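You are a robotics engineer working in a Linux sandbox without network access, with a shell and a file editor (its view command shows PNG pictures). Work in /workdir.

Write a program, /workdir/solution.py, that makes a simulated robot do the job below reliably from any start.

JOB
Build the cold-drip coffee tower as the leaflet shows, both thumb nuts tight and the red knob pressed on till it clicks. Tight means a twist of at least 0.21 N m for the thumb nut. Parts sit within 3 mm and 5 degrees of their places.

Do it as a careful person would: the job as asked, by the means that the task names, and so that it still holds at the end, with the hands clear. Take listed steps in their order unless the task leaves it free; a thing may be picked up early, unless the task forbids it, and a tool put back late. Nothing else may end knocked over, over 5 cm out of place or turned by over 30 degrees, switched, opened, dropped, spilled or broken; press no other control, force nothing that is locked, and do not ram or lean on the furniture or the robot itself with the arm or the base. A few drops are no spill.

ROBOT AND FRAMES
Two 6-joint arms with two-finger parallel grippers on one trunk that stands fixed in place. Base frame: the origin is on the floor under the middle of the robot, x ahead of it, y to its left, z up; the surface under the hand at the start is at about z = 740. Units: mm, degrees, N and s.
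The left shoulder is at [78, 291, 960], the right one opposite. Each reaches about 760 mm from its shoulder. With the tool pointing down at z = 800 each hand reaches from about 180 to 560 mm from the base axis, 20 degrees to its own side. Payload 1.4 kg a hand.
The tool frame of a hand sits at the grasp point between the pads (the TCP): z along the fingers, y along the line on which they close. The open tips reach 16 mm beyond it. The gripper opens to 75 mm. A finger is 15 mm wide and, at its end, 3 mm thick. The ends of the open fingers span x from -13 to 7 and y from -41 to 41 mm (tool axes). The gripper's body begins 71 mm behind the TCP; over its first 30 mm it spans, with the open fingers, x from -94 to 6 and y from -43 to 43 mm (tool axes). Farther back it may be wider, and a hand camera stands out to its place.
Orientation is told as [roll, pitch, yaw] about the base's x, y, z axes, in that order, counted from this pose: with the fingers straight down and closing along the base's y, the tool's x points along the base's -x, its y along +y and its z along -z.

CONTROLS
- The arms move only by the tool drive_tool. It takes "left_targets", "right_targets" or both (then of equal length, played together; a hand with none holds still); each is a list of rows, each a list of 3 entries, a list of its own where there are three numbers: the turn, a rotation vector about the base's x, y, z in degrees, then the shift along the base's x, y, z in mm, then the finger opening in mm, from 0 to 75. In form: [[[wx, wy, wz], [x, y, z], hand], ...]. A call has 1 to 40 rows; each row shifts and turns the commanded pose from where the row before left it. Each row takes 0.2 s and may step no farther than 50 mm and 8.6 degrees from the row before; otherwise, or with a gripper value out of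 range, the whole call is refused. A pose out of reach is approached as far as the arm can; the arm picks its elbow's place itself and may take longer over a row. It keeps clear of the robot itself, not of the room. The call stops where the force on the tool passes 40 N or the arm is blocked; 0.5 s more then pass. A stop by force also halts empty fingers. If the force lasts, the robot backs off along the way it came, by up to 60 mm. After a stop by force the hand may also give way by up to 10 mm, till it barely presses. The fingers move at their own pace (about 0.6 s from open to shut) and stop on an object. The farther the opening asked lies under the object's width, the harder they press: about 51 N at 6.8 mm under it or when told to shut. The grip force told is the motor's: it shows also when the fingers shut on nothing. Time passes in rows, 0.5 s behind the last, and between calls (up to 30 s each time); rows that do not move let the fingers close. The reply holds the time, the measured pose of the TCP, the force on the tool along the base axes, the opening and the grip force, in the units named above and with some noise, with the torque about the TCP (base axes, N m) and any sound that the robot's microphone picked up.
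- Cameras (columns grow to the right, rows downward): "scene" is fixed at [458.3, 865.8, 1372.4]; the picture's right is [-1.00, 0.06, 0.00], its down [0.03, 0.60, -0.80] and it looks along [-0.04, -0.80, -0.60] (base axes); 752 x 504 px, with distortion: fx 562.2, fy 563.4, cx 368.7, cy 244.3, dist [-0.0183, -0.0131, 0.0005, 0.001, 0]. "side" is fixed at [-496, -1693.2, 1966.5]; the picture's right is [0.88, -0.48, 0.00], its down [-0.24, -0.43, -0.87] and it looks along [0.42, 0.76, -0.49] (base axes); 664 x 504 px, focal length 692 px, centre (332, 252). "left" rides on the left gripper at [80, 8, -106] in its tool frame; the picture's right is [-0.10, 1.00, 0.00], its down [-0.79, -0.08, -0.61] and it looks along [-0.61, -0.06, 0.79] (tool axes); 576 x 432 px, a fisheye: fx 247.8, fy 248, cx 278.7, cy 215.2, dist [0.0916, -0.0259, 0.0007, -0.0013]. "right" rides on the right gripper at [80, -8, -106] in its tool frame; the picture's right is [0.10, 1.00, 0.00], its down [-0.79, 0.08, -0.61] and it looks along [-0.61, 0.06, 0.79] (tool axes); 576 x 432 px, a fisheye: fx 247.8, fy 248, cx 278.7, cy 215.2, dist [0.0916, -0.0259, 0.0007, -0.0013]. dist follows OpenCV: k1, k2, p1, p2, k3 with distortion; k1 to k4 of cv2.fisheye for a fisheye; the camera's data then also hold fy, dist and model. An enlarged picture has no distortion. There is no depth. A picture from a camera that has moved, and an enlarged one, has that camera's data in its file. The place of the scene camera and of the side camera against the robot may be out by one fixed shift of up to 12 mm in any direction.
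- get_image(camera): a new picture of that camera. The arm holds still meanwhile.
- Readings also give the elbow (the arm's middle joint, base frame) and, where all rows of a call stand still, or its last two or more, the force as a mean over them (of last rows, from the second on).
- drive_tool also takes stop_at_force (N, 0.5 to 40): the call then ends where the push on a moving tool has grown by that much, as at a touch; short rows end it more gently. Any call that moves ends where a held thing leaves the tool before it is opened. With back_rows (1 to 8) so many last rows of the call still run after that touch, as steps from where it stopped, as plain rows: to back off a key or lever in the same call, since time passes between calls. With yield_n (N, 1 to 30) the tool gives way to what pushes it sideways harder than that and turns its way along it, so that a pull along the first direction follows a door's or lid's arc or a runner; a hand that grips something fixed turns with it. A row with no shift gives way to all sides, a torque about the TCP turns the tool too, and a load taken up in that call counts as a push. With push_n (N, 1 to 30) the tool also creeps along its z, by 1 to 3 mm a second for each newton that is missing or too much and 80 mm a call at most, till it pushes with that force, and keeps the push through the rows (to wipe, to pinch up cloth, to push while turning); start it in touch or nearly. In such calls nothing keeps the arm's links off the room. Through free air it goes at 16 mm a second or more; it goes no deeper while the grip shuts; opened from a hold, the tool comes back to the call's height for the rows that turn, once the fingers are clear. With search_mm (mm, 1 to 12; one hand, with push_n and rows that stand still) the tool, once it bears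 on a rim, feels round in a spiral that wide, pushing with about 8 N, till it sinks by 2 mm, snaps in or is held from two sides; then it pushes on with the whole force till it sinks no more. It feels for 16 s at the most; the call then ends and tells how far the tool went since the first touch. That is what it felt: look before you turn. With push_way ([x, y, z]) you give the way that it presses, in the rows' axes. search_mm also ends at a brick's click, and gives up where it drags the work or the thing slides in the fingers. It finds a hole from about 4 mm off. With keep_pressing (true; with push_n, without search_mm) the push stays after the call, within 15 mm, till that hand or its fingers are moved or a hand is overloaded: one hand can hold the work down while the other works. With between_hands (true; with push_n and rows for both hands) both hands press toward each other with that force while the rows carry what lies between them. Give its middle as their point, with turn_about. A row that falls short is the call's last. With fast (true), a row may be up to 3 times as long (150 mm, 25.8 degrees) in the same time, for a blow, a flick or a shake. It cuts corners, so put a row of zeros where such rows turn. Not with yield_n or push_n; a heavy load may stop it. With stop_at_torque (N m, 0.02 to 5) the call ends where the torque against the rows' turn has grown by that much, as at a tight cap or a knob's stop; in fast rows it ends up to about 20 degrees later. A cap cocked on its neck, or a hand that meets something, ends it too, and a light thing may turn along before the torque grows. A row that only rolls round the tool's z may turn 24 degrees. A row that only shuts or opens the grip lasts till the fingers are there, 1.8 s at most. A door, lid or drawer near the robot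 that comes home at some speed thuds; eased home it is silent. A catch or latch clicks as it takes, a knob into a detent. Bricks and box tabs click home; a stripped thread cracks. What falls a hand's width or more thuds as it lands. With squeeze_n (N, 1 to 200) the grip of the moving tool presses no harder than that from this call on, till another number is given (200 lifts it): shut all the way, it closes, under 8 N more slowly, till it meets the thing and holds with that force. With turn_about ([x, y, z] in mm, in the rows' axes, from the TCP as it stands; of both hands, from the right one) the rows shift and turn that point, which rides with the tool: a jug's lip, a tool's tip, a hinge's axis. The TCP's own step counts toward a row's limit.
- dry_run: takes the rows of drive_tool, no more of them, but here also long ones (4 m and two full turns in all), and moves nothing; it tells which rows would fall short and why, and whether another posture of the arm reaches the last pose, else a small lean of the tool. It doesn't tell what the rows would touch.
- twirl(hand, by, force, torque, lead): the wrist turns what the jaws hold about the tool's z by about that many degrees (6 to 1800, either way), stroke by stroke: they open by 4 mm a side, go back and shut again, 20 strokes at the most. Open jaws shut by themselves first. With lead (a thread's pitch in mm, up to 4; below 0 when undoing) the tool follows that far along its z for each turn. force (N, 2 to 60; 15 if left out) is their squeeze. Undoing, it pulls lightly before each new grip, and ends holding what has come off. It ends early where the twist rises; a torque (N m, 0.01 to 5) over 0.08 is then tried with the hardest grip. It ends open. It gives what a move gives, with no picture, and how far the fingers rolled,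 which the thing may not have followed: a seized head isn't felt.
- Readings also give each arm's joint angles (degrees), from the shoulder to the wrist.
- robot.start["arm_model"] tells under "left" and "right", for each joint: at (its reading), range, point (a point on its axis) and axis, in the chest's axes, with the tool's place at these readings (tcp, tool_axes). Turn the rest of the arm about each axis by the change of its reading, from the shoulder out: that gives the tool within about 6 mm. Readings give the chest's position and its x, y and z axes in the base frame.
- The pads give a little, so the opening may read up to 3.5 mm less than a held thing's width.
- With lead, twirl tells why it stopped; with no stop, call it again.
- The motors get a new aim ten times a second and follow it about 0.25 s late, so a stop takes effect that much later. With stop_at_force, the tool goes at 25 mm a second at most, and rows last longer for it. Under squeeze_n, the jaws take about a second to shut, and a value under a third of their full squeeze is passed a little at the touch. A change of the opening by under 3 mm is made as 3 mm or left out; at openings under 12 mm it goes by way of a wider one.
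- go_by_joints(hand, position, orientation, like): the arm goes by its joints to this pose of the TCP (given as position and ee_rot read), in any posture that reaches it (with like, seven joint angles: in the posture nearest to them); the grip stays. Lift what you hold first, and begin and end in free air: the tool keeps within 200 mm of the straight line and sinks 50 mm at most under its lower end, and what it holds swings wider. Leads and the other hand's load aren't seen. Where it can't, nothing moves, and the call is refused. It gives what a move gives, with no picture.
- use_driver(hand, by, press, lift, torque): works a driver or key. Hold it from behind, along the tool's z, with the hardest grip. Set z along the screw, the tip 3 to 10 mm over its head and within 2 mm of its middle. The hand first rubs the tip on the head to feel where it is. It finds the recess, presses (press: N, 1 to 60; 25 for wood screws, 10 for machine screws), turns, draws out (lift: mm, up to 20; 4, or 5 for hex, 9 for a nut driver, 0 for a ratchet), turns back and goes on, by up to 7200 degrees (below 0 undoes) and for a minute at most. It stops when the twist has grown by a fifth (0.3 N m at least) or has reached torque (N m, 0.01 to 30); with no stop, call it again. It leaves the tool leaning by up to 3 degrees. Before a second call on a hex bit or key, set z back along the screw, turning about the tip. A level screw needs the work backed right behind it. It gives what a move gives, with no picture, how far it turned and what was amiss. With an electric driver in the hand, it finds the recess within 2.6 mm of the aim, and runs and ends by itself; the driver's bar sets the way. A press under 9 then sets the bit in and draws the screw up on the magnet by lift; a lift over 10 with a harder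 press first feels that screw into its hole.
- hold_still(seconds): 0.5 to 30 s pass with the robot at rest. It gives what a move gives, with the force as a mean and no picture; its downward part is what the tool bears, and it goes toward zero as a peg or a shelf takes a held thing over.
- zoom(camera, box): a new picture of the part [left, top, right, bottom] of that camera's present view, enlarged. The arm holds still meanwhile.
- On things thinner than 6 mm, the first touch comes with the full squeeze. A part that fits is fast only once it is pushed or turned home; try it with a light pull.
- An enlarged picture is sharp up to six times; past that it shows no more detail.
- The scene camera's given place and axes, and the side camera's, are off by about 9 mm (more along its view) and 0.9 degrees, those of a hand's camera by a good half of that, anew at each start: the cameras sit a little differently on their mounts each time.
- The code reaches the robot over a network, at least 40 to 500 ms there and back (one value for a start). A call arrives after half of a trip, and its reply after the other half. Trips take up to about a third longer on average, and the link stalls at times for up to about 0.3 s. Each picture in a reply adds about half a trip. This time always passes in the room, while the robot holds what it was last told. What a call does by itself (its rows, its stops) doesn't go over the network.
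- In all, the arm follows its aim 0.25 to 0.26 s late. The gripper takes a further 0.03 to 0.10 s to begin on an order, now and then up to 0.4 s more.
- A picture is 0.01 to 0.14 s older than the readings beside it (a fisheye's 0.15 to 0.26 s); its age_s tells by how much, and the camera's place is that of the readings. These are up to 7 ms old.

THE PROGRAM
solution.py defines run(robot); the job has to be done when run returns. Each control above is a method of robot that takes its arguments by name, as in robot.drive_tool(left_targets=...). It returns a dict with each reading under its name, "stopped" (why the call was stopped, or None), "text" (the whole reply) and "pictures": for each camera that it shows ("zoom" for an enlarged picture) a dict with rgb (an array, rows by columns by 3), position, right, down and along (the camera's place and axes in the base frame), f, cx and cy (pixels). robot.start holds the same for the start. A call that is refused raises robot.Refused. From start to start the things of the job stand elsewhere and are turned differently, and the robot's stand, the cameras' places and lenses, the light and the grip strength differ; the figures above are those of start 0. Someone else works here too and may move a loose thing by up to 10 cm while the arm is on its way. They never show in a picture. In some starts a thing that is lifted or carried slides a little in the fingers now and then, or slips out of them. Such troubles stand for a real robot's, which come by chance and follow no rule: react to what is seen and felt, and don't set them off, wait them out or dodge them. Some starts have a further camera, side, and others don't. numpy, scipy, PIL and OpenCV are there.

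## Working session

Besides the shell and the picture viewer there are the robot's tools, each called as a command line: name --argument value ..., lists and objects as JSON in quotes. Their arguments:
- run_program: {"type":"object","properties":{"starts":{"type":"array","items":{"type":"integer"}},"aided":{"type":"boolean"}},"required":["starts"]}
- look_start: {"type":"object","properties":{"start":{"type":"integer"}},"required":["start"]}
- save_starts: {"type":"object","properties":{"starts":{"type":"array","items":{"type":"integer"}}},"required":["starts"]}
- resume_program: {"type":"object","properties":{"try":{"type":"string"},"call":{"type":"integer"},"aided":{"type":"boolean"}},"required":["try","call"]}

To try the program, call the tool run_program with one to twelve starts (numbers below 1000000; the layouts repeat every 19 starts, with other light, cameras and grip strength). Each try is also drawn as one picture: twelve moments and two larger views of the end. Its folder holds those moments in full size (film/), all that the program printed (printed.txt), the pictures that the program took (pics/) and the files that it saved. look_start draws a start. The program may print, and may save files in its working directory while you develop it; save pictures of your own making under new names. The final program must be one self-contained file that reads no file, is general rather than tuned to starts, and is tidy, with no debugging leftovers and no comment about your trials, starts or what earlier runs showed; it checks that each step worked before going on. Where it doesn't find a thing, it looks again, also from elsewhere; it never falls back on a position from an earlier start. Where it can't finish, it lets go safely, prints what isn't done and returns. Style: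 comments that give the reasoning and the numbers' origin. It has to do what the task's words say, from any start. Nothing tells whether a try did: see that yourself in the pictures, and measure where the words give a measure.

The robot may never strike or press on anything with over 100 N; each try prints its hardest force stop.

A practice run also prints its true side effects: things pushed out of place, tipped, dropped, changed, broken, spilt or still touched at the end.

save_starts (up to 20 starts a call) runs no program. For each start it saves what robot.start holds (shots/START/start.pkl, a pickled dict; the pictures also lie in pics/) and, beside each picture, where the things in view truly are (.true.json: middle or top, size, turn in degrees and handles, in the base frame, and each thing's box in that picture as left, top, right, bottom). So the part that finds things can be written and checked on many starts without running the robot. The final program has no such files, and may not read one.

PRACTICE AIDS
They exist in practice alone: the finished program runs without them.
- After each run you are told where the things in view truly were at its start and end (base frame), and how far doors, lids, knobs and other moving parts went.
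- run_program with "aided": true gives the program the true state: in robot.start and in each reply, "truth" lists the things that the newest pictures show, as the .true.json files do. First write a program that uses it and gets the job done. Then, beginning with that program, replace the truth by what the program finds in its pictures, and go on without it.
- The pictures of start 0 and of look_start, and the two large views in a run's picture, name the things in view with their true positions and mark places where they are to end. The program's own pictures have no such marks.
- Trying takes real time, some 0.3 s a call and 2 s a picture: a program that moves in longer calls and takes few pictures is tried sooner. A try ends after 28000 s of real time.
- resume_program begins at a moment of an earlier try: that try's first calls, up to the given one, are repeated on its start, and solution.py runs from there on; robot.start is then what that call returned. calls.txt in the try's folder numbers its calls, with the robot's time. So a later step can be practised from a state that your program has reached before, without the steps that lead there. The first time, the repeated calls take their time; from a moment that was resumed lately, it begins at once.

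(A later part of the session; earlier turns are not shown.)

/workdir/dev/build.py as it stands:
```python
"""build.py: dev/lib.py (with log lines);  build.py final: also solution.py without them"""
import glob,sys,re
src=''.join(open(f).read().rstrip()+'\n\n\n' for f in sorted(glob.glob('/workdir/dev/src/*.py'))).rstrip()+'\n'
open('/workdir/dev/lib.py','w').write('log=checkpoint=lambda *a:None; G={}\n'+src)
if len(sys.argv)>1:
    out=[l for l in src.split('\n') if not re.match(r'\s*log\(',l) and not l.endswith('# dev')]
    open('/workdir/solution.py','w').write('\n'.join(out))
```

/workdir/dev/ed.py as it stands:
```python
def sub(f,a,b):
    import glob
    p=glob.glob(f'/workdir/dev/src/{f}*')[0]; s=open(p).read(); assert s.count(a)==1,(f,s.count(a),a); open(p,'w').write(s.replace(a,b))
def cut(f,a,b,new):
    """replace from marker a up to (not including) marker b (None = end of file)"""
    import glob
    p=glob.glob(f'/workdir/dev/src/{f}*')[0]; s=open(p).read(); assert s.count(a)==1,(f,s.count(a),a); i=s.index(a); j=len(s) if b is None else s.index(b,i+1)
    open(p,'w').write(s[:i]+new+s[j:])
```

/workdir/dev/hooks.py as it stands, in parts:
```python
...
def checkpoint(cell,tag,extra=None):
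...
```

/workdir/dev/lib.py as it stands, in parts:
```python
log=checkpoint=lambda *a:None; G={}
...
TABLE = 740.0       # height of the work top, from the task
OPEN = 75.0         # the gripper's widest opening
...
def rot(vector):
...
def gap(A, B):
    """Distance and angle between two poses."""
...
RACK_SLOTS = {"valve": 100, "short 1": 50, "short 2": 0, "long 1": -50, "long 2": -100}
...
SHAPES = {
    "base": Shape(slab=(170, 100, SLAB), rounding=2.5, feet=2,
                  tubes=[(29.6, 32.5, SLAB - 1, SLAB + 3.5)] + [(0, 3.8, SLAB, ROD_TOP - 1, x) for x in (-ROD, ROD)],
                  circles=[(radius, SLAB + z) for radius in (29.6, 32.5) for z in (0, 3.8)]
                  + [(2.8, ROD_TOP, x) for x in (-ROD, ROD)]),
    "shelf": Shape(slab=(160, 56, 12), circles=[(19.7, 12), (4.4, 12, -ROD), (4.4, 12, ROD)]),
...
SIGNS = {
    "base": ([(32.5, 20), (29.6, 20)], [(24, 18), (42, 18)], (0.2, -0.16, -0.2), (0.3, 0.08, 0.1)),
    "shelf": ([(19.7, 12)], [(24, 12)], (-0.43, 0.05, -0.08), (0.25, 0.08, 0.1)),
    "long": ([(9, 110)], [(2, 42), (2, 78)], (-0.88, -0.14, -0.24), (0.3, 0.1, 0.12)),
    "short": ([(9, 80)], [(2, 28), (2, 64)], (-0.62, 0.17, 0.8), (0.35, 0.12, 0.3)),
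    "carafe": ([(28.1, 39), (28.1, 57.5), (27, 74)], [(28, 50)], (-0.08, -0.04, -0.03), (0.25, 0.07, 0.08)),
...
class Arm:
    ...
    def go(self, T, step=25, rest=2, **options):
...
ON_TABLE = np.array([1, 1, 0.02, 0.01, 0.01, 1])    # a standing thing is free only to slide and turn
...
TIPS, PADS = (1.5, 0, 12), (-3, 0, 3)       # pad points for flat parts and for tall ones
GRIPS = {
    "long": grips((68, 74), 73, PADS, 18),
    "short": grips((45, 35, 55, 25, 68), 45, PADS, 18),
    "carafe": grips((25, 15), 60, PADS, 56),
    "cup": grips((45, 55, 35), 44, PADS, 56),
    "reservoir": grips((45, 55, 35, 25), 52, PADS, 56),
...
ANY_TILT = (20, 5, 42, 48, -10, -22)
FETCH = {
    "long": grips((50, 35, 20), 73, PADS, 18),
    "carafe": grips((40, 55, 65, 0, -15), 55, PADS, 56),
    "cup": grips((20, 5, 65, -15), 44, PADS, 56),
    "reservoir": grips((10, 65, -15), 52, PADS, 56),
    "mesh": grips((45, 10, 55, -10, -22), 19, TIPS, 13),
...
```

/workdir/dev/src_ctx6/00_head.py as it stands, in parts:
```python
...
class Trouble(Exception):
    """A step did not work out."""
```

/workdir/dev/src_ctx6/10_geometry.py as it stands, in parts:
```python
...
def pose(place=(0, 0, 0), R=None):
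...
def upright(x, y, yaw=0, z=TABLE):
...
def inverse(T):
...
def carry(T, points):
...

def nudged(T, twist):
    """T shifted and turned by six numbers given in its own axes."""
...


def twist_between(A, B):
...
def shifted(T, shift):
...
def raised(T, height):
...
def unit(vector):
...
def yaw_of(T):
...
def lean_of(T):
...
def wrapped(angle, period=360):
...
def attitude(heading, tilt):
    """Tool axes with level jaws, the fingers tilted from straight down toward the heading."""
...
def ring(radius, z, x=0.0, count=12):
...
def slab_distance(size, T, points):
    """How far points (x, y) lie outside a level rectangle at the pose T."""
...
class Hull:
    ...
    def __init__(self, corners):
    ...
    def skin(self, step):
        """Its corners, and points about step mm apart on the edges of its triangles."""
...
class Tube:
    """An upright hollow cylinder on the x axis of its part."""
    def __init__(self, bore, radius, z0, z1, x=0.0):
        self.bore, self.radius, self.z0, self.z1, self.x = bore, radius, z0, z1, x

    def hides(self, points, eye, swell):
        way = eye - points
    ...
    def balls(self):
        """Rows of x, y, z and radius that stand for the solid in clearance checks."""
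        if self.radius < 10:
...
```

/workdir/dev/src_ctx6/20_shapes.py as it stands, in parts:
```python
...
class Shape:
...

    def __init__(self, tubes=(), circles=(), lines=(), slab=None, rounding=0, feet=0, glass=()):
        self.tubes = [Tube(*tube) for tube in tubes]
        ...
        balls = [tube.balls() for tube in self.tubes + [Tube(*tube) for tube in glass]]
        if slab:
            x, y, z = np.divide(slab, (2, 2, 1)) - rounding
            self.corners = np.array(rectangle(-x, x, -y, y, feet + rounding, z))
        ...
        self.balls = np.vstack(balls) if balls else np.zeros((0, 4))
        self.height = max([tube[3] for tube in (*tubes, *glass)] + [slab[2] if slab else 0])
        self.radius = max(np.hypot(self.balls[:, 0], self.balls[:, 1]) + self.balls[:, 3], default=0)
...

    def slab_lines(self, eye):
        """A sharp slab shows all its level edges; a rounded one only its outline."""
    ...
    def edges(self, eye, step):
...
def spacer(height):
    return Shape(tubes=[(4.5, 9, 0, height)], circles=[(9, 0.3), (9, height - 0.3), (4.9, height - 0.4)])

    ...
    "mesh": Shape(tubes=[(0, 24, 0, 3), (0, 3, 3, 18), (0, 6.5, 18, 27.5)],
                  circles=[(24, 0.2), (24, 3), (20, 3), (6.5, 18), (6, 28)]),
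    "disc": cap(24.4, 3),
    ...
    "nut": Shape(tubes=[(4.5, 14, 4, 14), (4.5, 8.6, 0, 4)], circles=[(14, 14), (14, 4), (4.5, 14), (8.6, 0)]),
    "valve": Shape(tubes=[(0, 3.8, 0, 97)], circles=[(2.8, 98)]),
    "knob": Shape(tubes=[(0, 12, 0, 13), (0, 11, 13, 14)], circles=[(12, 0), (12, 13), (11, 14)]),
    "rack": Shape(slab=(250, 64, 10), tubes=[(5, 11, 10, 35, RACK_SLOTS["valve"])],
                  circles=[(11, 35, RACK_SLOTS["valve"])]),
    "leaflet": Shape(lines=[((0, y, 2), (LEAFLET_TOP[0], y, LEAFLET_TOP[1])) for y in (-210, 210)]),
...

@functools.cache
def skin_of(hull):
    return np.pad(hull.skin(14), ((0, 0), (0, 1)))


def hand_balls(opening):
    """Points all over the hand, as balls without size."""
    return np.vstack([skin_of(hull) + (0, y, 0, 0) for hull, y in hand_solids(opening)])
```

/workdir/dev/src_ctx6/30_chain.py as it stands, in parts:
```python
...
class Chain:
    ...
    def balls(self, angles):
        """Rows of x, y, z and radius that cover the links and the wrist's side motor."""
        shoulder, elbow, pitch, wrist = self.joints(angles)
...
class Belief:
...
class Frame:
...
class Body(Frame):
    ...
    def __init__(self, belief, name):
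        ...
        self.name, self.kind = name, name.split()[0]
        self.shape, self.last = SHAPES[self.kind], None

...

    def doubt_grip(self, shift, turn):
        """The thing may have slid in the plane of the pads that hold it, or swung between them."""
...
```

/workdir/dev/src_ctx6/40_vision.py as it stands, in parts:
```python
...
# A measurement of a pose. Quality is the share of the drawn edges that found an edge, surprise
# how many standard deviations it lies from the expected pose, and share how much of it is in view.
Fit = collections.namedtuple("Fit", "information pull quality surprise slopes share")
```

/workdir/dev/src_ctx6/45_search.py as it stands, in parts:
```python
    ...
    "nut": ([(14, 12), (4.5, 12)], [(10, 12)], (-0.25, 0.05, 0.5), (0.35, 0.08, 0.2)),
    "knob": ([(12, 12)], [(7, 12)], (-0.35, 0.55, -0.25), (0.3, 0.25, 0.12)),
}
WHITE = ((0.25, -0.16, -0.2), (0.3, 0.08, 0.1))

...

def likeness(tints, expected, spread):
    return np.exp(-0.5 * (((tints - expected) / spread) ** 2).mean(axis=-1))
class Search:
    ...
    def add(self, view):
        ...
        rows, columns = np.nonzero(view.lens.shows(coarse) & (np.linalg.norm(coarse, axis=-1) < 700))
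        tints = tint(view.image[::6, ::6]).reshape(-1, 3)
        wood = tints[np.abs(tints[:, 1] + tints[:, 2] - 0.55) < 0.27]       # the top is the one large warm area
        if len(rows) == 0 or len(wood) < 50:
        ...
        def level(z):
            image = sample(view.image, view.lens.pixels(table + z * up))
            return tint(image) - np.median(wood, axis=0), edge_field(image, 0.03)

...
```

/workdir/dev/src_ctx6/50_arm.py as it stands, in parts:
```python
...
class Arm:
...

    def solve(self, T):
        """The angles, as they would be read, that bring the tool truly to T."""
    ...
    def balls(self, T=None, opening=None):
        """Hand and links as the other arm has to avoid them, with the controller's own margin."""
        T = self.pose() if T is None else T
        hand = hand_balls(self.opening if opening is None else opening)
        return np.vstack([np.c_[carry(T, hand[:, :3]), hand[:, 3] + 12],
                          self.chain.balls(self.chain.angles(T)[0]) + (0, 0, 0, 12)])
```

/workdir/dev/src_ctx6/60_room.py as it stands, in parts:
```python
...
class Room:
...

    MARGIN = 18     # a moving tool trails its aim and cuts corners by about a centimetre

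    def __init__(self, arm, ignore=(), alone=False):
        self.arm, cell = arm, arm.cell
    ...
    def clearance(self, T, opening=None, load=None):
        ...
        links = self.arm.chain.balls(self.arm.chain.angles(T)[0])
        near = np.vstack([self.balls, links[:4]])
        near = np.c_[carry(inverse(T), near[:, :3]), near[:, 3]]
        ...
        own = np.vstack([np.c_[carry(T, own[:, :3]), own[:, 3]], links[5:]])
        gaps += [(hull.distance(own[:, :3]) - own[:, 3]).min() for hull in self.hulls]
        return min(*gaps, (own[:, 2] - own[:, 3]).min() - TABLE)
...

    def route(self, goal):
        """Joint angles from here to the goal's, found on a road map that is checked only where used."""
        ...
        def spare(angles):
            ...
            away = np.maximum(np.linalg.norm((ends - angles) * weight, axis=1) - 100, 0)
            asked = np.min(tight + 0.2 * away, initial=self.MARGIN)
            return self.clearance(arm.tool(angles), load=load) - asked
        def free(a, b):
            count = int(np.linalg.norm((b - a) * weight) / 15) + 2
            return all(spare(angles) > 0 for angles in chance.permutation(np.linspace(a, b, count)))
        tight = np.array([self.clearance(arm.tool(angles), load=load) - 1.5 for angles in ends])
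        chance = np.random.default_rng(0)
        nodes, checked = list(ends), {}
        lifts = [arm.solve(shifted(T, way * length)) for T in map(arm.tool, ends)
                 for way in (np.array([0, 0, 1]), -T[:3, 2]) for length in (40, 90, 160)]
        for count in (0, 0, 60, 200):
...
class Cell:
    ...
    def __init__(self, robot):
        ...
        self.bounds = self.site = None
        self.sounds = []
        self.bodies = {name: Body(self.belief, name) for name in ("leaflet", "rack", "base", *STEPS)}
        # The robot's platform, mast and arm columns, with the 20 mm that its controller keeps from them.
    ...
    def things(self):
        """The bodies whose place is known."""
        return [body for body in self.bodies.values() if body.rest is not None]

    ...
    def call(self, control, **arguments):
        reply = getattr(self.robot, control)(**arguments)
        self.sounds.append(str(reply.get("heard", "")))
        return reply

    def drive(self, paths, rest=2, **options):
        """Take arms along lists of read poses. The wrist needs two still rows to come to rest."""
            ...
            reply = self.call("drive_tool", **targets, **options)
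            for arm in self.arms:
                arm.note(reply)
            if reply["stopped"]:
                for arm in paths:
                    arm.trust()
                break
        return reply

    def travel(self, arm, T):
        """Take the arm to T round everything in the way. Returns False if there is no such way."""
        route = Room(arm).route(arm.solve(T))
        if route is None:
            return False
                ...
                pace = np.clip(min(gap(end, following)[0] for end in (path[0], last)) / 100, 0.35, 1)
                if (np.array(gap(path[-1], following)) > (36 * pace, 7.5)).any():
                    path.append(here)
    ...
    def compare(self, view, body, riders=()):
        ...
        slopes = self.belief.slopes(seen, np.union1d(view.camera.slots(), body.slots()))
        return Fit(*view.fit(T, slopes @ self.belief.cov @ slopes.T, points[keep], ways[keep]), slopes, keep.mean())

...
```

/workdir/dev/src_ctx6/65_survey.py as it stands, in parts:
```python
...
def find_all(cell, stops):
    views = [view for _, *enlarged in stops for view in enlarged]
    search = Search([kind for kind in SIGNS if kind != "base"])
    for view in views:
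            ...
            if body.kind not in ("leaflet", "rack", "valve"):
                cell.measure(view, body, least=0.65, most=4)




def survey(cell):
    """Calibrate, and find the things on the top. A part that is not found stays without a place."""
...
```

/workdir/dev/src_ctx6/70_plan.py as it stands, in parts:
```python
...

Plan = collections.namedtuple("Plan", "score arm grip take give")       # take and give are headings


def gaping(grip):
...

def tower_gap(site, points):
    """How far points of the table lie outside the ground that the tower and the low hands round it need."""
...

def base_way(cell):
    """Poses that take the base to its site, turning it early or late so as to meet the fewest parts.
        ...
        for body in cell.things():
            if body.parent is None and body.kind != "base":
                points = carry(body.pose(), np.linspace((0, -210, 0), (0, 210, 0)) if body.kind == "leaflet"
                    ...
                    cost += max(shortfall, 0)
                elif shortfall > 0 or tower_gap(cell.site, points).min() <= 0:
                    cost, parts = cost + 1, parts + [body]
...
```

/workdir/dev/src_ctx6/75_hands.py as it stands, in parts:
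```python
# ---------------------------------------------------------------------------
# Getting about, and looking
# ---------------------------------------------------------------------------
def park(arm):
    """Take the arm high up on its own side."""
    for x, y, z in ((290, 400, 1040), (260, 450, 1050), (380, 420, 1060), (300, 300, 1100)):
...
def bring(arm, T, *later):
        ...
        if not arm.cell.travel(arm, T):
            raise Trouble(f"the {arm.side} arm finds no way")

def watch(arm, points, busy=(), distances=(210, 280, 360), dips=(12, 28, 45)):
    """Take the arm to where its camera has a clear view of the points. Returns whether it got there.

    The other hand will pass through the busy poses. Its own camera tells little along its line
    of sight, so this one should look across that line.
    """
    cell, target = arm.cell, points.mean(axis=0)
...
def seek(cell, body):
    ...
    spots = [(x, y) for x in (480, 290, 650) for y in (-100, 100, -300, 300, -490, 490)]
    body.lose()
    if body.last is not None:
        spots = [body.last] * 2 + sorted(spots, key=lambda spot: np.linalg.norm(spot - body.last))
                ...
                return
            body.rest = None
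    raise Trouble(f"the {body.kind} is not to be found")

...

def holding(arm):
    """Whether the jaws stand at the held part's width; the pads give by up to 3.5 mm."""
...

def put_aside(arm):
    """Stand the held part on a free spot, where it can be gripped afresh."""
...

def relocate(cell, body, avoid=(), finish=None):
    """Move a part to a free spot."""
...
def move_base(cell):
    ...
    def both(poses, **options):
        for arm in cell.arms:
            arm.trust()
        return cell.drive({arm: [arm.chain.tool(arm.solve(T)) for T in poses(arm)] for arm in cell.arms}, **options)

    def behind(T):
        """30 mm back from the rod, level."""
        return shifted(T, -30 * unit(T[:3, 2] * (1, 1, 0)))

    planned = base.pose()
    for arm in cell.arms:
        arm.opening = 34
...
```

```bash
cd /workdir; cat > /tmp/e.py <<'E'
import sys; sys.path.insert(0,'/workdir/dev')
from ed import *
# ---- shapes
cut('20','    def __init__(self, tubes=()','        if slab:\n','''    def __init__(self, tubes=(), circles=(), lines=(), slab=None, rounding=0, feet=0, glass=(), leans=(0, 90, 180)):
        self.tubes = [Tube(*tube) for tube in tubes]
        self.circles, self.lines, self.solids = list(circles), list(lines), list(self.tubes)
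        self.slab, self.rounding = slab, rounding
        self.walls = self.tubes + [Tube(*tube) for tube in glass]
        self.leans = (0,) if slab else leans        # the ways in which it can come to rest
        self.waist = max(self.walls, key=lambda wall: wall.radius * (wall.z1 - wall.z0), default=None)
        balls = [wall.balls() for wall in self.walls]
''')
sub('20','max([tube[3] for tube in (*tubes, *glass)] +','max([wall.z1 for wall in self.walls] +')
sub('20','''    def slab_lines(self, eye):''','''    def resting(self, lean):
        """The pose in which the part rests with its waist over the origin and its axis leaning toward x."""
        if lean == 0:
            return np.eye(4)
        R = rot((0, lean, 0))
        lowest = min(R[2] @ (wall.radius, 0, z) for wall in self.walls for z in (wall.z0, wall.z1))
        return pose((-R[0, 2] * self.waist.middle, 0, -lowest), R)

    def slab_lines(self, eye):''')
sub('10','''self.z1, self.x = bore, radius, z0, z1, x
''','''self.z1, self.x = bore, radius, z0, z1, x
        self.middle = (z0 + z1) / 2
''')
sub('20','''circles=[(9, 0.3), (9, height - 0.3), (4.9, height - 0.4)])''','''leans=(0, 90),
                 circles=[(radius, z) for radius in (9, 4.9) for z in (0.3, height - 0.3)])''')
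sub('20','''(6.5, 18), (6, 28)]),''','''(6.5, 18), (6, 28)], leans=(0, 125.5, 180)),''')
sub('20','''circles=[(2.8, 98)]),''','''circles=[(2.8, 98)], leans=(0, 90)),''')
sub('20','''    "rack": Shape(slab=(250, 64, 10), tubes=[(5, 11, 10, 35, RACK_SLOTS["valve"])],
                  circles=[(11, 35, RACK_SLOTS["valve"])]),''','''    "rack": Shape(slab=(250, 64, 10), circles=[(11, 35, RACK_SLOTS["valve"])],      # a socket and four pegs
                  tubes=[(5, 11, 10, 35, x) if name == "valve" else (0, 3.5, 10, 30, x)
                         for name, x in RACK_SLOTS.items()]),''')
cut('20','@functools.cache\ndef skin_of',None,'''@functools.cache
def skin_of(hull, step):
    return np.pad(hull.skin(step), ((0, 0), (0, 1)))


def hand_balls(opening, step=14):
    """Points all over the hand, as balls without size."""
    return np.vstack([skin_of(hull, step) + (0, y, 0, 0) for hull, y in hand_solids(opening)])


def hand_gap(opening, balls):
    """The least gap between the hand and balls that are given in its tool axes."""
    return min((hull.distance(balls[:, :3] - (0, y, 0)) - balls[:, 3]).min(initial=60)
               for hull, y in hand_solids(opening))
''')
sub('10','''def nudged(T, twist):''','''def carry_balls(T, balls):
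    """Balls are rows of x, y, z and radius."""
    return np.c_[carry(T, balls[:, :3]), balls[:, 3]]


def nudged(T, twist):''')
sub('10','"""Rows of x, y, z and radius that stand for the solid in clearance checks."""','"""Balls that stand for the solid in clearance checks."""')
# ---- body
cut('30','        self.shape, self.last = SHAPES','    def doubt_grip','''        self.shape, self.rest, self.lost = SHAPES[self.kind], upright(450, 0), True

    def put(self, parent, rest, sigma):
        super().put(parent, rest, sigma)
        self.lost = False

    def lose(self):
        """The thing is no longer where it was; that place is kept only as the first one to look at."""
        self.put(None, self.pose(), np.zeros(6))
        self.lost = True

    def fallen(self):
        return self.parent is None and lean_of(self.pose()) > 45

    def footing(self):
        """The level frame on which the thing rests. Its x runs along a lying thing."""
        T = self.pose()
        if not self.fallen():
            return T
        R = rot((0, 0, np.degrees(np.arctan2(T[1, 2], T[0, 2]))))
        return pose(T[:3, 3] - R @ self.shape.resting(lean_of(T))[:3, 3], R)

    def balls(self, T=None):
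        return carry_balls(self.pose() if T is None else T, self.shape.balls)

    def middle(self):
        return carry(self.pose(), (0, 0, self.shape.height / 2))

    def distance(self, points):
        """How far points of the table (x, y) lie outside its footprint."""
        if self.shape.slab:
            return slab_distance(self.shape.slab, self.pose(), points)
        length = self.shape.height * np.sin(np.radians(lean_of(self.pose())))
        return slab_distance((length, 0), self.footing(), points) - self.shape.radius

    def doubt(self, shift, turn, rise=0.0, tip=0.0):
        """The thing may have slid or turned on what it rests on; or it may rest higher, or tipped."""
        spread = np.kron(np.eye(2), self.pose()[:3, :3].T) * (shift, shift, rise, tip, tip, turn)
        self.belief.cov[np.ix_(self.slot, self.slot)] += spread @ spread.T

''')
# ---- arm
sub('50','''    def solve(self, T):''','''    def doubt(self, shift, turn):
        """The tool may be off by more than its play explains: the shift by the arm, the turn by the wrist."""
        self.cell.belief.loosen(self.play, np.repeat([shift / 8, turn / 2], 3))

    def holds(self):
        """Whether the jaws stand at the width of the gripped part; the pads give by up to 3.5 mm."""
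        return -5 < self.width - self.grip.width < 2.5

    def placing(self, place, heading):
        """The tool pose, at this heading, that holds the held part upright at the place. A slab takes its turn too."""
        hand = inverse(self.held.relative())
        turn = heading - np.degrees(np.arctan2(-hand[0, 1], hand[1, 1]))
        if self.held.shape.slab:
            turn += wrapped(yaw_of(place) - turn, 180)
        return pose(place[:3, 3], rot((0, 0, turn))) @ hand

    def solve(self, T):''')
sub('50','''        return np.vstack([np.c_[carry(T, hand[:, :3]), hand[:, 3] + 12],
                          self.chain.balls(self.chain.angles(T)[0]) + (0, 0, 0, 12)])''','''        return np.vstack([carry_balls(T, hand), self.chain.balls(self.chain.angles(T)[0])]) + (0, 0, 0, 12)''')
sub('50','as the other arm has to avoid them, with the controller\'s own margin.','as the other arm has to avoid them, with a margin for both arms\' errors.')
sub('30','"""Rows of x, y, z and radius that cover the links','"""Balls that cover the links')
# ---- room
sub('60','''    MARGIN = 18     # a moving tool trails its aim and cuts corners by about a centimetre

''','')
cut('60','        near = np.vstack([self.balls, links[:4]])','        gaps += [(hull.distance(own','''        near = carry_balls(inverse(T), np.vstack([self.balls, links[:4]]))
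        near = near[np.linalg.norm(near[:, :3] - (0, 0, -50), axis=1) < 220 + near[:, 3]]
        gaps = [hand_gap(opening, near), ball_gap(links[2:], self.balls)]
        own = hand_balls(opening)
        if load is not None:
            gaps.append(ball_gap(load, near))
            own = np.vstack([own, load])
        own = np.vstack([carry_balls(T, own), links[5:]])
''')
sub('60','def route(self, goal):','def route(self, goal, margin):')
sub('60','initial=self.MARGIN','initial=margin')
sub('60','np.linalg.norm((b - a) * weight) / 15) + 2','np.linalg.norm((b - a) * weight) / (0.8 * margin)) + 2')
sub('60','for length in (40, 90, 160)]','for length in (40, 90, 160, 230)]')
sub('60','if body.rest is not None]','if not body.lost]')
sub('60','''        reply = getattr(self.robot, control)(**arguments)
''','''        try:
            reply = getattr(self.robot, control)(**arguments)
        except self.robot.Refused as refusal:
            raise Trouble(f"{control} was refused: {refusal}") from refusal
''')
sub('60','''                break
        return reply
''','''                break
        for arm in self.arms:
            if arm.held and not arm.holds():
                body, arm.held = arm.held, None
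                log('SLIP', body.name, body.pose()[:3, 3], arm.width)
                body.lose()
                raise Trouble(f"the {body.kind} slipped out of the fingers")
        return reply
''')
sub('60','''    def travel(self, arm, T):
        """Take the arm to T round everything in the way. Returns False if there is no such way."""
        route = Room(arm).route(arm.solve(T))
''','''    def travel(self, arm, T, margin=18):
        """Take the arm to T round everything in the way. Returns False if there is no such way.

        The tool trails its aim and cuts corners by about a third of a row, so rows are twice the margin.
        """
        route = Room(arm).route(arm.solve(T), margin)
''')
sub('60','''                if (np.array(gap(path[-1], following)) > (36 * pace, 7.5)).any():''','''                if (np.array(gap(path[-1], following)) > (min(36 * pace, 2 * margin), min(7.5, margin / 2))).any():''')
sub('60','''        self.sounds = []
''','''        self.sounds, self.chance = [], np.random.default_rng(0)
''')
sub('60','''        chance = np.random.default_rng(0)
        nodes''','''        chance = arm.cell.chance
        nodes''')
sub('60','slopes, keep.mean())','slopes, keep.mean(), keep.sum())')
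sub('40','''Fit = collections.namedtuple("Fit", "information pull quality surprise slopes share")''','''Fit = collections.namedtuple("Fit", "information pull quality surprise slopes share count")''')
sub('40','''it lies from the expected pose, and share how much of it is in view.''','''it lies from the expected pose, share how much of it is in view, and
# count how many edge points that makes.''')
# ---- search
sub('45','''def likeness(''','''def wood_tint(view):
    """The tint of the top, which is the one large warm area; or None if it hardly shows."""
    tints = tint(view.image[::6, ::6]).reshape(-1, 3)
    wood = tints[np.abs(tints[:, 1] + tints[:, 2] - 0.55) < 0.27]
    return np.median(wood, axis=0) if len(wood) > 50 else None


def likeness(''')
cut('45','        tints = tint(view.image[::6, ::6]).reshape(-1, 3)\n        wood','            return\n','''        wood = wood_tint(view)
        if len(rows) == 0 or wood is None:
''')
sub('45','tint(image) - np.median(wood, axis=0)','tint(image) - wood')
sub('45','''(0.3, 0.25, 0.12)),
''','''(0.3, 0.25, 0.12)),
    "valve": ([], [(1, 40), (1, 80)], (-0.15, -0.17, -0.22), (0.35, 0.1, 0.12)),
''')
sub('65','''if kind != "base"])''','''if kind not in ("base", "valve")])''')
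sub('65','''    body.rest = None
''','''    body.lose()
''')
sub('65','''least=0.65, most=4)




''','''least=0.65, most=4)


''')
# ---- plan
sub('70','''Plan = collections''','''
def fallen_grips(body):
    """Grips across the waist of a part that lies or stands on its head, with the fingertips 7 mm past its middle."""
    waist, lean = body.shape.waist, lean_of(body.pose())
    middle = carry(body.shape.resting(lean), (0, 0, waist.middle))[2]
    return grips((*ANY_TILT, 32), max(middle - 7, 1), TIPS, 2 * waist.radius, (0, 0), None if lean > 160 else 0)


Plan = collections''')
sub('70','''def tower_gap(''','''def second_holds(grip, in_hand, body):
    """How the other hand can take a part that is held so: as score, grip and its tool pose in the part's axes."""
    holds, own = [], hand_balls(grip.width, 6)
    choice = GRIPS[body.kind] + FETCH.get(body.kind, [])
    for (rank, other), spin in itertools.product(enumerate(choice), range(0, 360, 15)):
        hold = other.tool(np.eye(4), spin)
        T, gaps = in_hand @ hold, [8]
        # The other hand comes in open, and this one leaves open, each along its own fingers.
        for coming, leaving in ((0, 0), (12, 0), (30, 0), (0, 1), (0, 12), (0, 30)):
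            between_hands = inverse(T @ pose((0, 0, -coming))) @ pose((0, 0, -leaving))
            balls = carry_balls(between_hands, hand_balls(grip.width + 8, 6) if leaving else own)
            gaps.append(hand_gap(other.width if leaving else gaping(other), balls))
            if gaps[-1] < 2:
                break
        else:
            holds.append((min(gaps) - 0.2 * rank, other, hold))
    return sorted(holds, key=lambda each: -each[0])[:25]


def meeting(giver):
    """A low place over free ground for both hands to meet: the giver's tool pose, the taker's grip and its hold."""
    cell, body, taker = giver.cell, giver.held, giver.cell.other(giver)
    holds, options = second_holds(giver.grip, body.relative(), body), []
    for _ in range(500):
        x, y, z, heading, tilt, roll = cell.chance.uniform((380, -150, 850, -110, 10, -110), (540, 150, 1020, 0, 110, 110))
        T = pose((x, y, z), attitude(giver.sign * heading, tilt) @ rot((0, 0, roll)))
        leeway = giver.leeway(giver.solve(T))
        if leeway > 10 and tower_gap(cell.site, T[:2, 3]) > 40:
            for score, grip, hold in holds:
                least = min(leeway, taker.leeway(taker.chain.angles(T @ body.relative() @ hold)[0]))
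                if least > 12:
                    options.append((score - 60 / least - z / 60, T, grip, hold))
    for _, T, grip, hold in sorted(options, key=lambda option: -option[0])[:300]:
        taking = T @ body.relative() @ hold
        rooms = [Room(arm, [body], alone=True) for arm in (giver, taker)]
        rooms[0].balls = np.vstack([rooms[0].balls, taker.chain.balls(taker.chain.angles(taking)[0])])
        if all(room.rate([at, at @ pose((0, 0, -STANDOFF))]) > 15 for room, at in zip(rooms, (T, taking))):
            return T, grip, hold
    raise Trouble(f"the hands find no way to pass the {body.kind}")


def tower_gap(''')
sub('70','''# take and give are headings
''','''# take and give are headings
STANDOFF = 65       # mm along its fingers from which one hand closes in on the other
''')
sub('70','''            elif shortfall > 0''' if False else '''        body.parent is None and''' if False else '''def base_way(cell):''','''def base_way(cell):''')
E
python3 /tmp/e.py
cat > dev/src/72_looking.py <<'E'
# ---------------------------------------------------------------------------
# Getting about, and looking
# ---------------------------------------------------------------------------

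def park(arm):
    """Take the arm high up on its own side."""
    for margin in (18, 8):
        for x, y, z in ((290, 400, 1040), (260, 450, 1050), (380, 420, 1060), (300, 300, 1100)):
            place = np.array([x, arm.sign * y, z])
            T = pose(place, attitude(arm.bearing(place), 30))
            if gap(arm.pose(), T)[0] < 30 or (Room(arm).rate([T]) > 15 and arm.cell.travel(arm, T, margin)):
                return


def bring(arm, T, *later):
    """Take the arm to T, slowly if the way is narrow. The other arm makes way for that, and for the later poses."""
    other = arm.cell.other(arm)
    if min(ball_gap(arm.balls(each), other.balls()) for each in (T, *later)) < 15:
        park(other)
    if not arm.cell.travel(arm, T):
        park(other)
        if not any(arm.cell.travel(arm, T, margin) for margin in (18, 10, 5)):
            raise Trouble(f"the {arm.side} arm finds no way")


def watch(arm, points, busy=(), distances=(210, 280, 360), dips=(12, 28, 45)):
    """Take the arm to where its camera has a clear view of the points. Returns whether it got there.

    The other hand will pass through the busy poses. Its own camera tells little along its line
    of sight, so this one should look across that line.
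    """
    cell, target = arm.cell, points.mean(axis=0)
    worker, room = cell.other(arm), Room(arm)
    room.balls = np.vstack([room.balls] + [worker.balls(T) for T in busy])
    sight = unit((target - worker.camera.pose()[:3, 3])[:2])
    poses = [arm.vantage(target, arm.bearing(target) + turn, dip, distance)
             for turn in range(-60, 61, 15) for dip in dips for distance in distances]
    here, options = arm.pose(), []
    for T in [here] * bool(busy) + poses:
        camera = T @ arm.camera.relative()
        eye, angles = camera[:3, 3], arm.solve(T)
        # The fingers fill the view from 30 degrees off the tool's z on.
        local = (target - eye) @ T[:3, :3]
        if arm.leeway(angles) > 6 and -0.5 < local[0] / local[2] < 0.1 and abs(local[1]) < 0.4 * local[2]:
            across = np.sqrt(1 - (sight @ unit((target - eye)[:2])) ** 2) if busy else 0
            score = 5 * across - np.linalg.norm(target - eye) / 70 - abs(angles[4]) / 60 + 0.7 * (T is here)
            options.append((score + 10 * (1 - cell.hidden(points, eye, arm, fingers=False).mean()), T))
    options = (T for _, T in sorted(options, key=lambda option: -option[0]) if room.clearance(T) > 14)
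    options = list(itertools.islice(options, 4))
    return any(T is here or cell.travel(arm, T, margin) for margin in (18, 9) for T in options)


def look(cell, points, **ranges):
    """An enlarged view of the points by the nearer hand, or else by the other; None if neither gets one."""
    for arm in sorted(cell.arms, key=lambda arm: -arm.sign * points[:, 1].mean()):
        park(cell.other(arm))
        if watch(arm, points, **ranges):
            return cell.closeup(arm, points)
    return None


def confirm(arm, body, doubt=3):
    """Measure afresh a thing that the hand is close to. Returns False if it is not about there."""
    cell = arm.cell
    view = cell.closeup(arm, body.bounds(15))
    for shift in (doubt, 10):
        (body.parent or body).doubt(shift, shift / 2)
        if cell.measure(view, body, least=0.6):
            return True
    return False


def measure_held(view, body, doubt):
    """Measure a held part. Carrying lets it slide in the fingers by some millimetres and degrees at times."""
    for shift in (doubt, 5, 10):
        body.doubt_grip(shift, 1.5 * shift)
        if body.parent.cell.measure(view, body, least=0.5):
            return True
    return False


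def grounds(cell, body, view, centre, reach, pitch):
    """A grid of the points round the centre on which the body could rest in sight: on the top, or on a slab."""
    line = np.arange(-reach, reach + 1, pitch)
    grid = centre[:2] + np.stack(np.meshgrid(line, line), axis=-1).reshape(-1, 2)
    others = [other for other in cell.things() if other is not body and other.kind != "leaflet"]
    free = np.all([cell.on_top(grid, -5)] + [other.distance(grid) > 0 for other in others if not other.shape.slab], axis=0)
    layers = [(free, TABLE)] + [(free & (other.distance(grid) == 0), other.pose()[2, 3] + other.shape.slab[2])
                                for other in others if other.shape.slab]
    points = np.vstack([np.pad(grid[mask], ((0, 0), (0, 1)), constant_values=z) for mask, z in layers])
    camera, tops = view.camera.pose(), points + (0, 0, min(body.shape.height, 2 * body.shape.radius) - 1)
    shown = view.lens.shows(carry(inverse(camera), points), 12)
    return points[shown & ~cell.hidden(tops, camera[:3, 3], view.camera.parent, body)]


def sightings(cell, body, view, centre, reach, pitch):
    """For each way in which the body can rest, its likeliest pose near the centre: as score and pose, best first.

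    The score is the agreement of its edges with the picture's, times the likeness of its colour.
    """
    shape, (_, rings, colour, spread) = body.shape, SIGNS[body.kind]
    back, wood, places = inverse(view.camera.pose()), wood_tint(view), grounds(cell, body, view, centre, reach, pitch)
    if wood is None or len(places) == 0:
        return []
    origins, tints = carry(back, places).astype(np.float32)[:, None], tint(view.image) - wood
    blur = 0.7 * pitch * view.lens.focal[0] / np.linalg.norm(carry(back, centre))
    marks = np.vstack([ring(*each, count=8) for each in rings])

    def drawn(T, points):
        return view.lens.pixels(origins + (carry(T, points) @ back[:3, :3].T).astype(np.float32))

    def rate(T):
        seen = back @ shifted(T, (*centre[:2], TABLE))
        points, ways = shape.edges(inverse(seen)[:3, 3], 3 + shape.extent / 10)
        scores = np.maximum(view.agreement(drawn(T, points), view.draw(seen, points, ways)[1], blur), 0).mean(axis=1)
        # Light falls differently on a fallen part, so its colour may stray farther than the signs allow.
        scores *= likeness(sample(tints, drawn(T, marks)).mean(axis=1), colour, 1.5 * np.array(spread))
        if body.kind == "valve":        # only its black tip tells which way round it lies
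            foot, top = sample(tints, drawn(T, [(0, 0, 6), (0, 0, 92)]))[..., 0].T
            scores *= 1 + np.clip(top - foot, -0.3, 0.3)
        return scores.max(), shifted(T, places[scores.argmax()])

    found = []
    for lean in shape.leans:
        span = 180 if shape.slab or body.kind in ("long", "short") else 360
        yaws = np.arange(0, span, min(100 * pitch / shape.extent, 15)) if lean % 180 or shape.slab else (0,)
        found.append(max((rate(upright(0, 0, yaw, 0) @ shape.resting(lean)) for yaw in yaws), key=lambda each: each[0]))
    return sorted(found, key=lambda each: -each[0])


def suppose(body, T, shift):
    """Put the body at a sighting. One that has fallen may lie against something."""
    body.put(None, T, np.zeros(6))
    body.doubt(shift, shift, *((1, 2) if body.fallen() else (0.3, 0.3)))


def examine(cell, body, T):
    """Look at a sighting from close by and from the side, where a part's head and foot look most unlike."""
    suppose(body, T, 3)
    view, rated = look(cell, body.bounds(25), distances=(200, 260, 330), dips=(25, 40)), []
    checkpoint(cell, 'examine', (body, view))  # dev
    for score, T in sightings(cell, body, view, body.middle(), 24, 1.5) if view else ():
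        suppose(body, T, 2)
        fit = cell.compare(view, body)
        log('examine', body.name, T[:3, 3], round(lean_of(T)), round(score, 2), fit and (round(fit.quality, 2), fit.count))
        if fit and score > 0.15:
            # Of two poses that both fit, the one that explains more edges is the true one.
            rated.append((fit.count * (fit.quality - 0.55), T))
    if rated:
        suppose(body, max(rated, key=lambda each: each[0])[1], 2)
        if cell.measure(view, body, least=0.65):
            return True
    body.lose()
    return False


def seek(cell, body):
    """Look for a lost thing round its last known place, from two sides, and then all over the top."""
    last, tried = body.pose()[:2, 3], []
    spots = [np.array([x, y]) for x in (290, 480, 650) for y in (-490, -300, -100, 100, 300, 490)]
    spots = sorted((spot for spot in spots if cell.on_top(spot, -90)), key=lambda spot: np.linalg.norm(spot - last))
    for count, spot in enumerate([last, last, *spots]):
        centre = np.r_[spot, TABLE + body.shape.height / 2]
        view = look(cell, ring(140, 0) + centre, distances=(330, 400), dips=(45, 55) if count % 2 else (60, 70))
        checkpoint(cell, 'seek', (body, view, centre))  # dev
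        for score, T in sightings(cell, body, view, centre, 130, 3) if view else ():
            log('sighting', body.name, T[:3, 3], round(lean_of(T)), round(score, 2))
            middle = carry(T, (0, 0, body.shape.height / 2))
            if score > 0.15 and all(np.linalg.norm(middle - place) > 20 for place in tried):
                tried.append(middle)
                if examine(cell, body, T):
                    log('found', body.name, body.middle(), round(lean_of(body.pose())))
                    return
    raise Trouble(f"the {body.kind} is not to be found")
E
cat > /tmp/e.py <<'E'
import sys; sys.path.insert(0,'/workdir/dev')
from ed import *
s=open('/workdir/dev/src/75_hands.py').read()
i=s.index('# ---------------------------------------------------------------------------\n# Taking and setting down'); open('/workdir/dev/src/75_hands.py','w').write(s[i:])
cut('75','def holding(arm):','def put_aside(arm):','''def grasp(arm, body, grip, hold, way):
    """Close in on a part and grip it. hold is the tool's pose in the part's axes, and way leads there from the hand."""
    def off(distance):
        return shifted(body.pose() @ hold, -distance * unit(way))

    def give_up(reason):
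        arm.jaws(gaping(grip))
        arm.trust()
        arm.go(start)
        if not isinstance(body.parent, Arm):
            body.lose()
        raise Trouble(reason)

    start, planned = arm.pose(), body.pose()
    arm.jaws(gaping(grip))
    if not confirm(arm, body):
        give_up(f"the {body.kind} is not where it was")
    if gap(planned, body.pose())[0] > 20:
        raise Trouble(f"the {body.kind} has been moved")
    arm.settle(off(np.linalg.norm(way)), within=3)
    arm.trust()
    if arm.go(off(8), stop_at_force=GUARD)["stopped"] or not confirm(arm, body, 1):
        give_up(f"the fingers did not get round the {body.kind}")
    arm.settle(off(8))
    for _ in range(3):
        miss = off(0)[:3, 3] - arm.pose()[:3, 3]
        log('take miss', miss)
        if np.linalg.norm(miss) < 1.2:
            break
        arm.nudge(miss)
    slip = twist_between(arm.pose(), off(0))
    arm.grip = grip
    arm.jaws(0, squeeze_n=SQUEEZE)
    log('closed', arm.width, slip)
    if not arm.holds():
        give_up(f"the fingers did not close well on the {body.kind}")
    # The jaws centre the part and square it, so only the error in the plane of the pads remains.
    arm.held = body
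    body.put(arm, nudged(np.eye(4), slip * (1, 0, 1, 0, 1, 0)) @ inverse(hold), [0.25, 0.25, 0.25, 0.4, 0.4, 0.4])
    body.doubt_grip(1, 1.5)


def take(arm, body, grip, heading):
    """Grip a part from above and lift it clear."""
    T, lift = grip.tool(body.footing(), heading), lift_of(body, grip)
    hold = inverse(body.pose()) @ T
    bring(arm, raised(T, lift), T)
    grasp(arm, body, grip, hold, (0, 0, -lift))
    arm.trust()
    arm.go(raised(arm.pose(), lift), step=10)


def check_grip(arm):
    """Measure how the carried part now lies in the fingers."""
    if not measure_held(arm.cell.closeup(arm, arm.held.bounds(15)), arm.held, 3):
        raise Trouble(f"the {arm.held.kind} is not as it should be in the fingers")


def release(arm, parent, rest, sigma, rise):
    """Open by a little, leave the part at this rest, and lift the hand off the way it came down."""
    body, arm.held = arm.held, None
    arm.jaws(min(OPEN, arm.grip.width + (4 if body.kind == "carafe" else 7)))      # the rods leave little room
    body.put(parent, rest, sigma)
    arm.trust()
    arm.go(raised(arm.pose(), rise), step=10, rest=0)


def set_down(arm, goal, heading):
    """Stand the held part on the table."""
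    body, lift = arm.held, lift_of(arm.held, arm.grip)

    def over(height):
        return arm.placing(raised(goal, height), heading)

    bring(arm, over(lift), over(0))
    measure_held(arm.cell.closeup(arm, body.bounds(15)), body, 3)
    arm.settle(over(lift), within=3)
    arm.trust()
    if not arm.go(over(8), step=12, stop_at_force=GUARD)["stopped"]:
        arm.settle(over(8))
        arm.nudge((0, 0, -11), stop_at_force=6)
    log('set down at', body.pose()[:3, 3], lean_of(body.pose()))
    T = body.pose()
    release(arm, None, upright(*T[:2, 3], yaw_of(T)), ON_TABLE * 2, lift)
    if not confirm(arm, body):
        body.lose()
        raise Trouble(f"the {body.kind} does not stand where it was put")


''')
sub('75','''def relocate(''','''def hand_over(giver):
    """Pass the held part to the other hand, which takes it by a usual grip."""
    cell, body, taker = giver.cell, giver.held, giver.cell.other(giver)
    T, grip, hold = meeting(giver)
    log('meeting', T[:3, 3], giver.solve(T), grip, taker.solve(T @ body.relative() @ hold))
    bring(giver, T)
    check_grip(giver)
    taker.jaws(gaping(grip))
    taking = body.pose() @ hold
    if not any(cell.travel(taker, taking @ pose((0, 0, -STANDOFF)), margin) for margin in (18, 8)):
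        raise Trouble(f"the {taker.side} arm finds no way")
    grasp(taker, body, grip, hold, STANDOFF * taking[:3, 2])
    giver.held = None
    giver.jaws(min(OPEN, giver.grip.width + 8))
    giver.trust()
    giver.go(giver.pose() @ pose((0, 0, -STANDOFF)), step=8)
    check_grip(taker)


def pick_up(cell, body):
    """Take a fallen part as it lies, so that the other hand can then take it the right way up."""
    options = []
    for arm, grip in itertools.product(cell.arms, fallen_grips(body)):
        score, heading = stance(Room(arm, [body], alone=True), grip, body.footing(), lift_of(body, grip), gaping(grip))
        if heading is not None:
            options.append((score, arm, grip, heading))
    for _, arm, grip, heading in sorted(options, key=lambda option: -option[0]):
        for heading in {heading, *grip.headings(body.footing())[:0]}:
            if second_holds(grip, inverse(grip.tool(body.footing(), heading)) @ body.pose(), body):
                log('pick up', body.name, arm.side, grip, heading)
                return take(arm, body, grip, heading)
    raise Trouble(f"the fallen {body.kind} is out of reach")


def relocate(''')
sub('75','''        for heading in {heading, *grip.headings(body.footing())[:0]}:
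            if second_holds(grip, inverse(grip.tool(body.footing(), heading)) @ body.pose(), body):
                log('pick up', body.name, arm.side, grip, heading)
                return take(arm, body, grip, heading)
''','''        if second_holds(grip, inverse(grip.tool(body.footing(), heading)) @ body.pose(), body):
            log('pick up', body.name, arm.side, grip, heading)
            return take(arm, body, grip, heading)
''')
sub('75','''    for arm in cell.arms:
        if not confirm(arm, base):
            seek(cell, base)
    if gap(planned, base.pose())[0] > 15:
        raise Trouble("the base has been moved")
''','''    confirm_base(3)
    if gap(planned, base.pose())[0] > 15:
        raise Trouble("the base has been moved")
''')
sub('75','''    for arm in cell.arms:
        if not confirm(arm, base, 1):
            seek(cell, base)''','''    confirm_base(1)
    if not at_site(cell):
        raise Trouble("the base is not at its site")''')
sub('75','''    planned = base.pose()
''','''    def confirm_base(doubt):
        if not any([confirm(arm, base, doubt) for arm in cell.arms]):
            base.lose()
            raise Trouble("the base is not where it was")

    planned = base.pose()
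''')
E
python3 /tmp/e.py; python3 dev/build.py; python3 -c "
import sys; sys.path.insert(0,'dev'); import lib"
```

```text
(no output)
```

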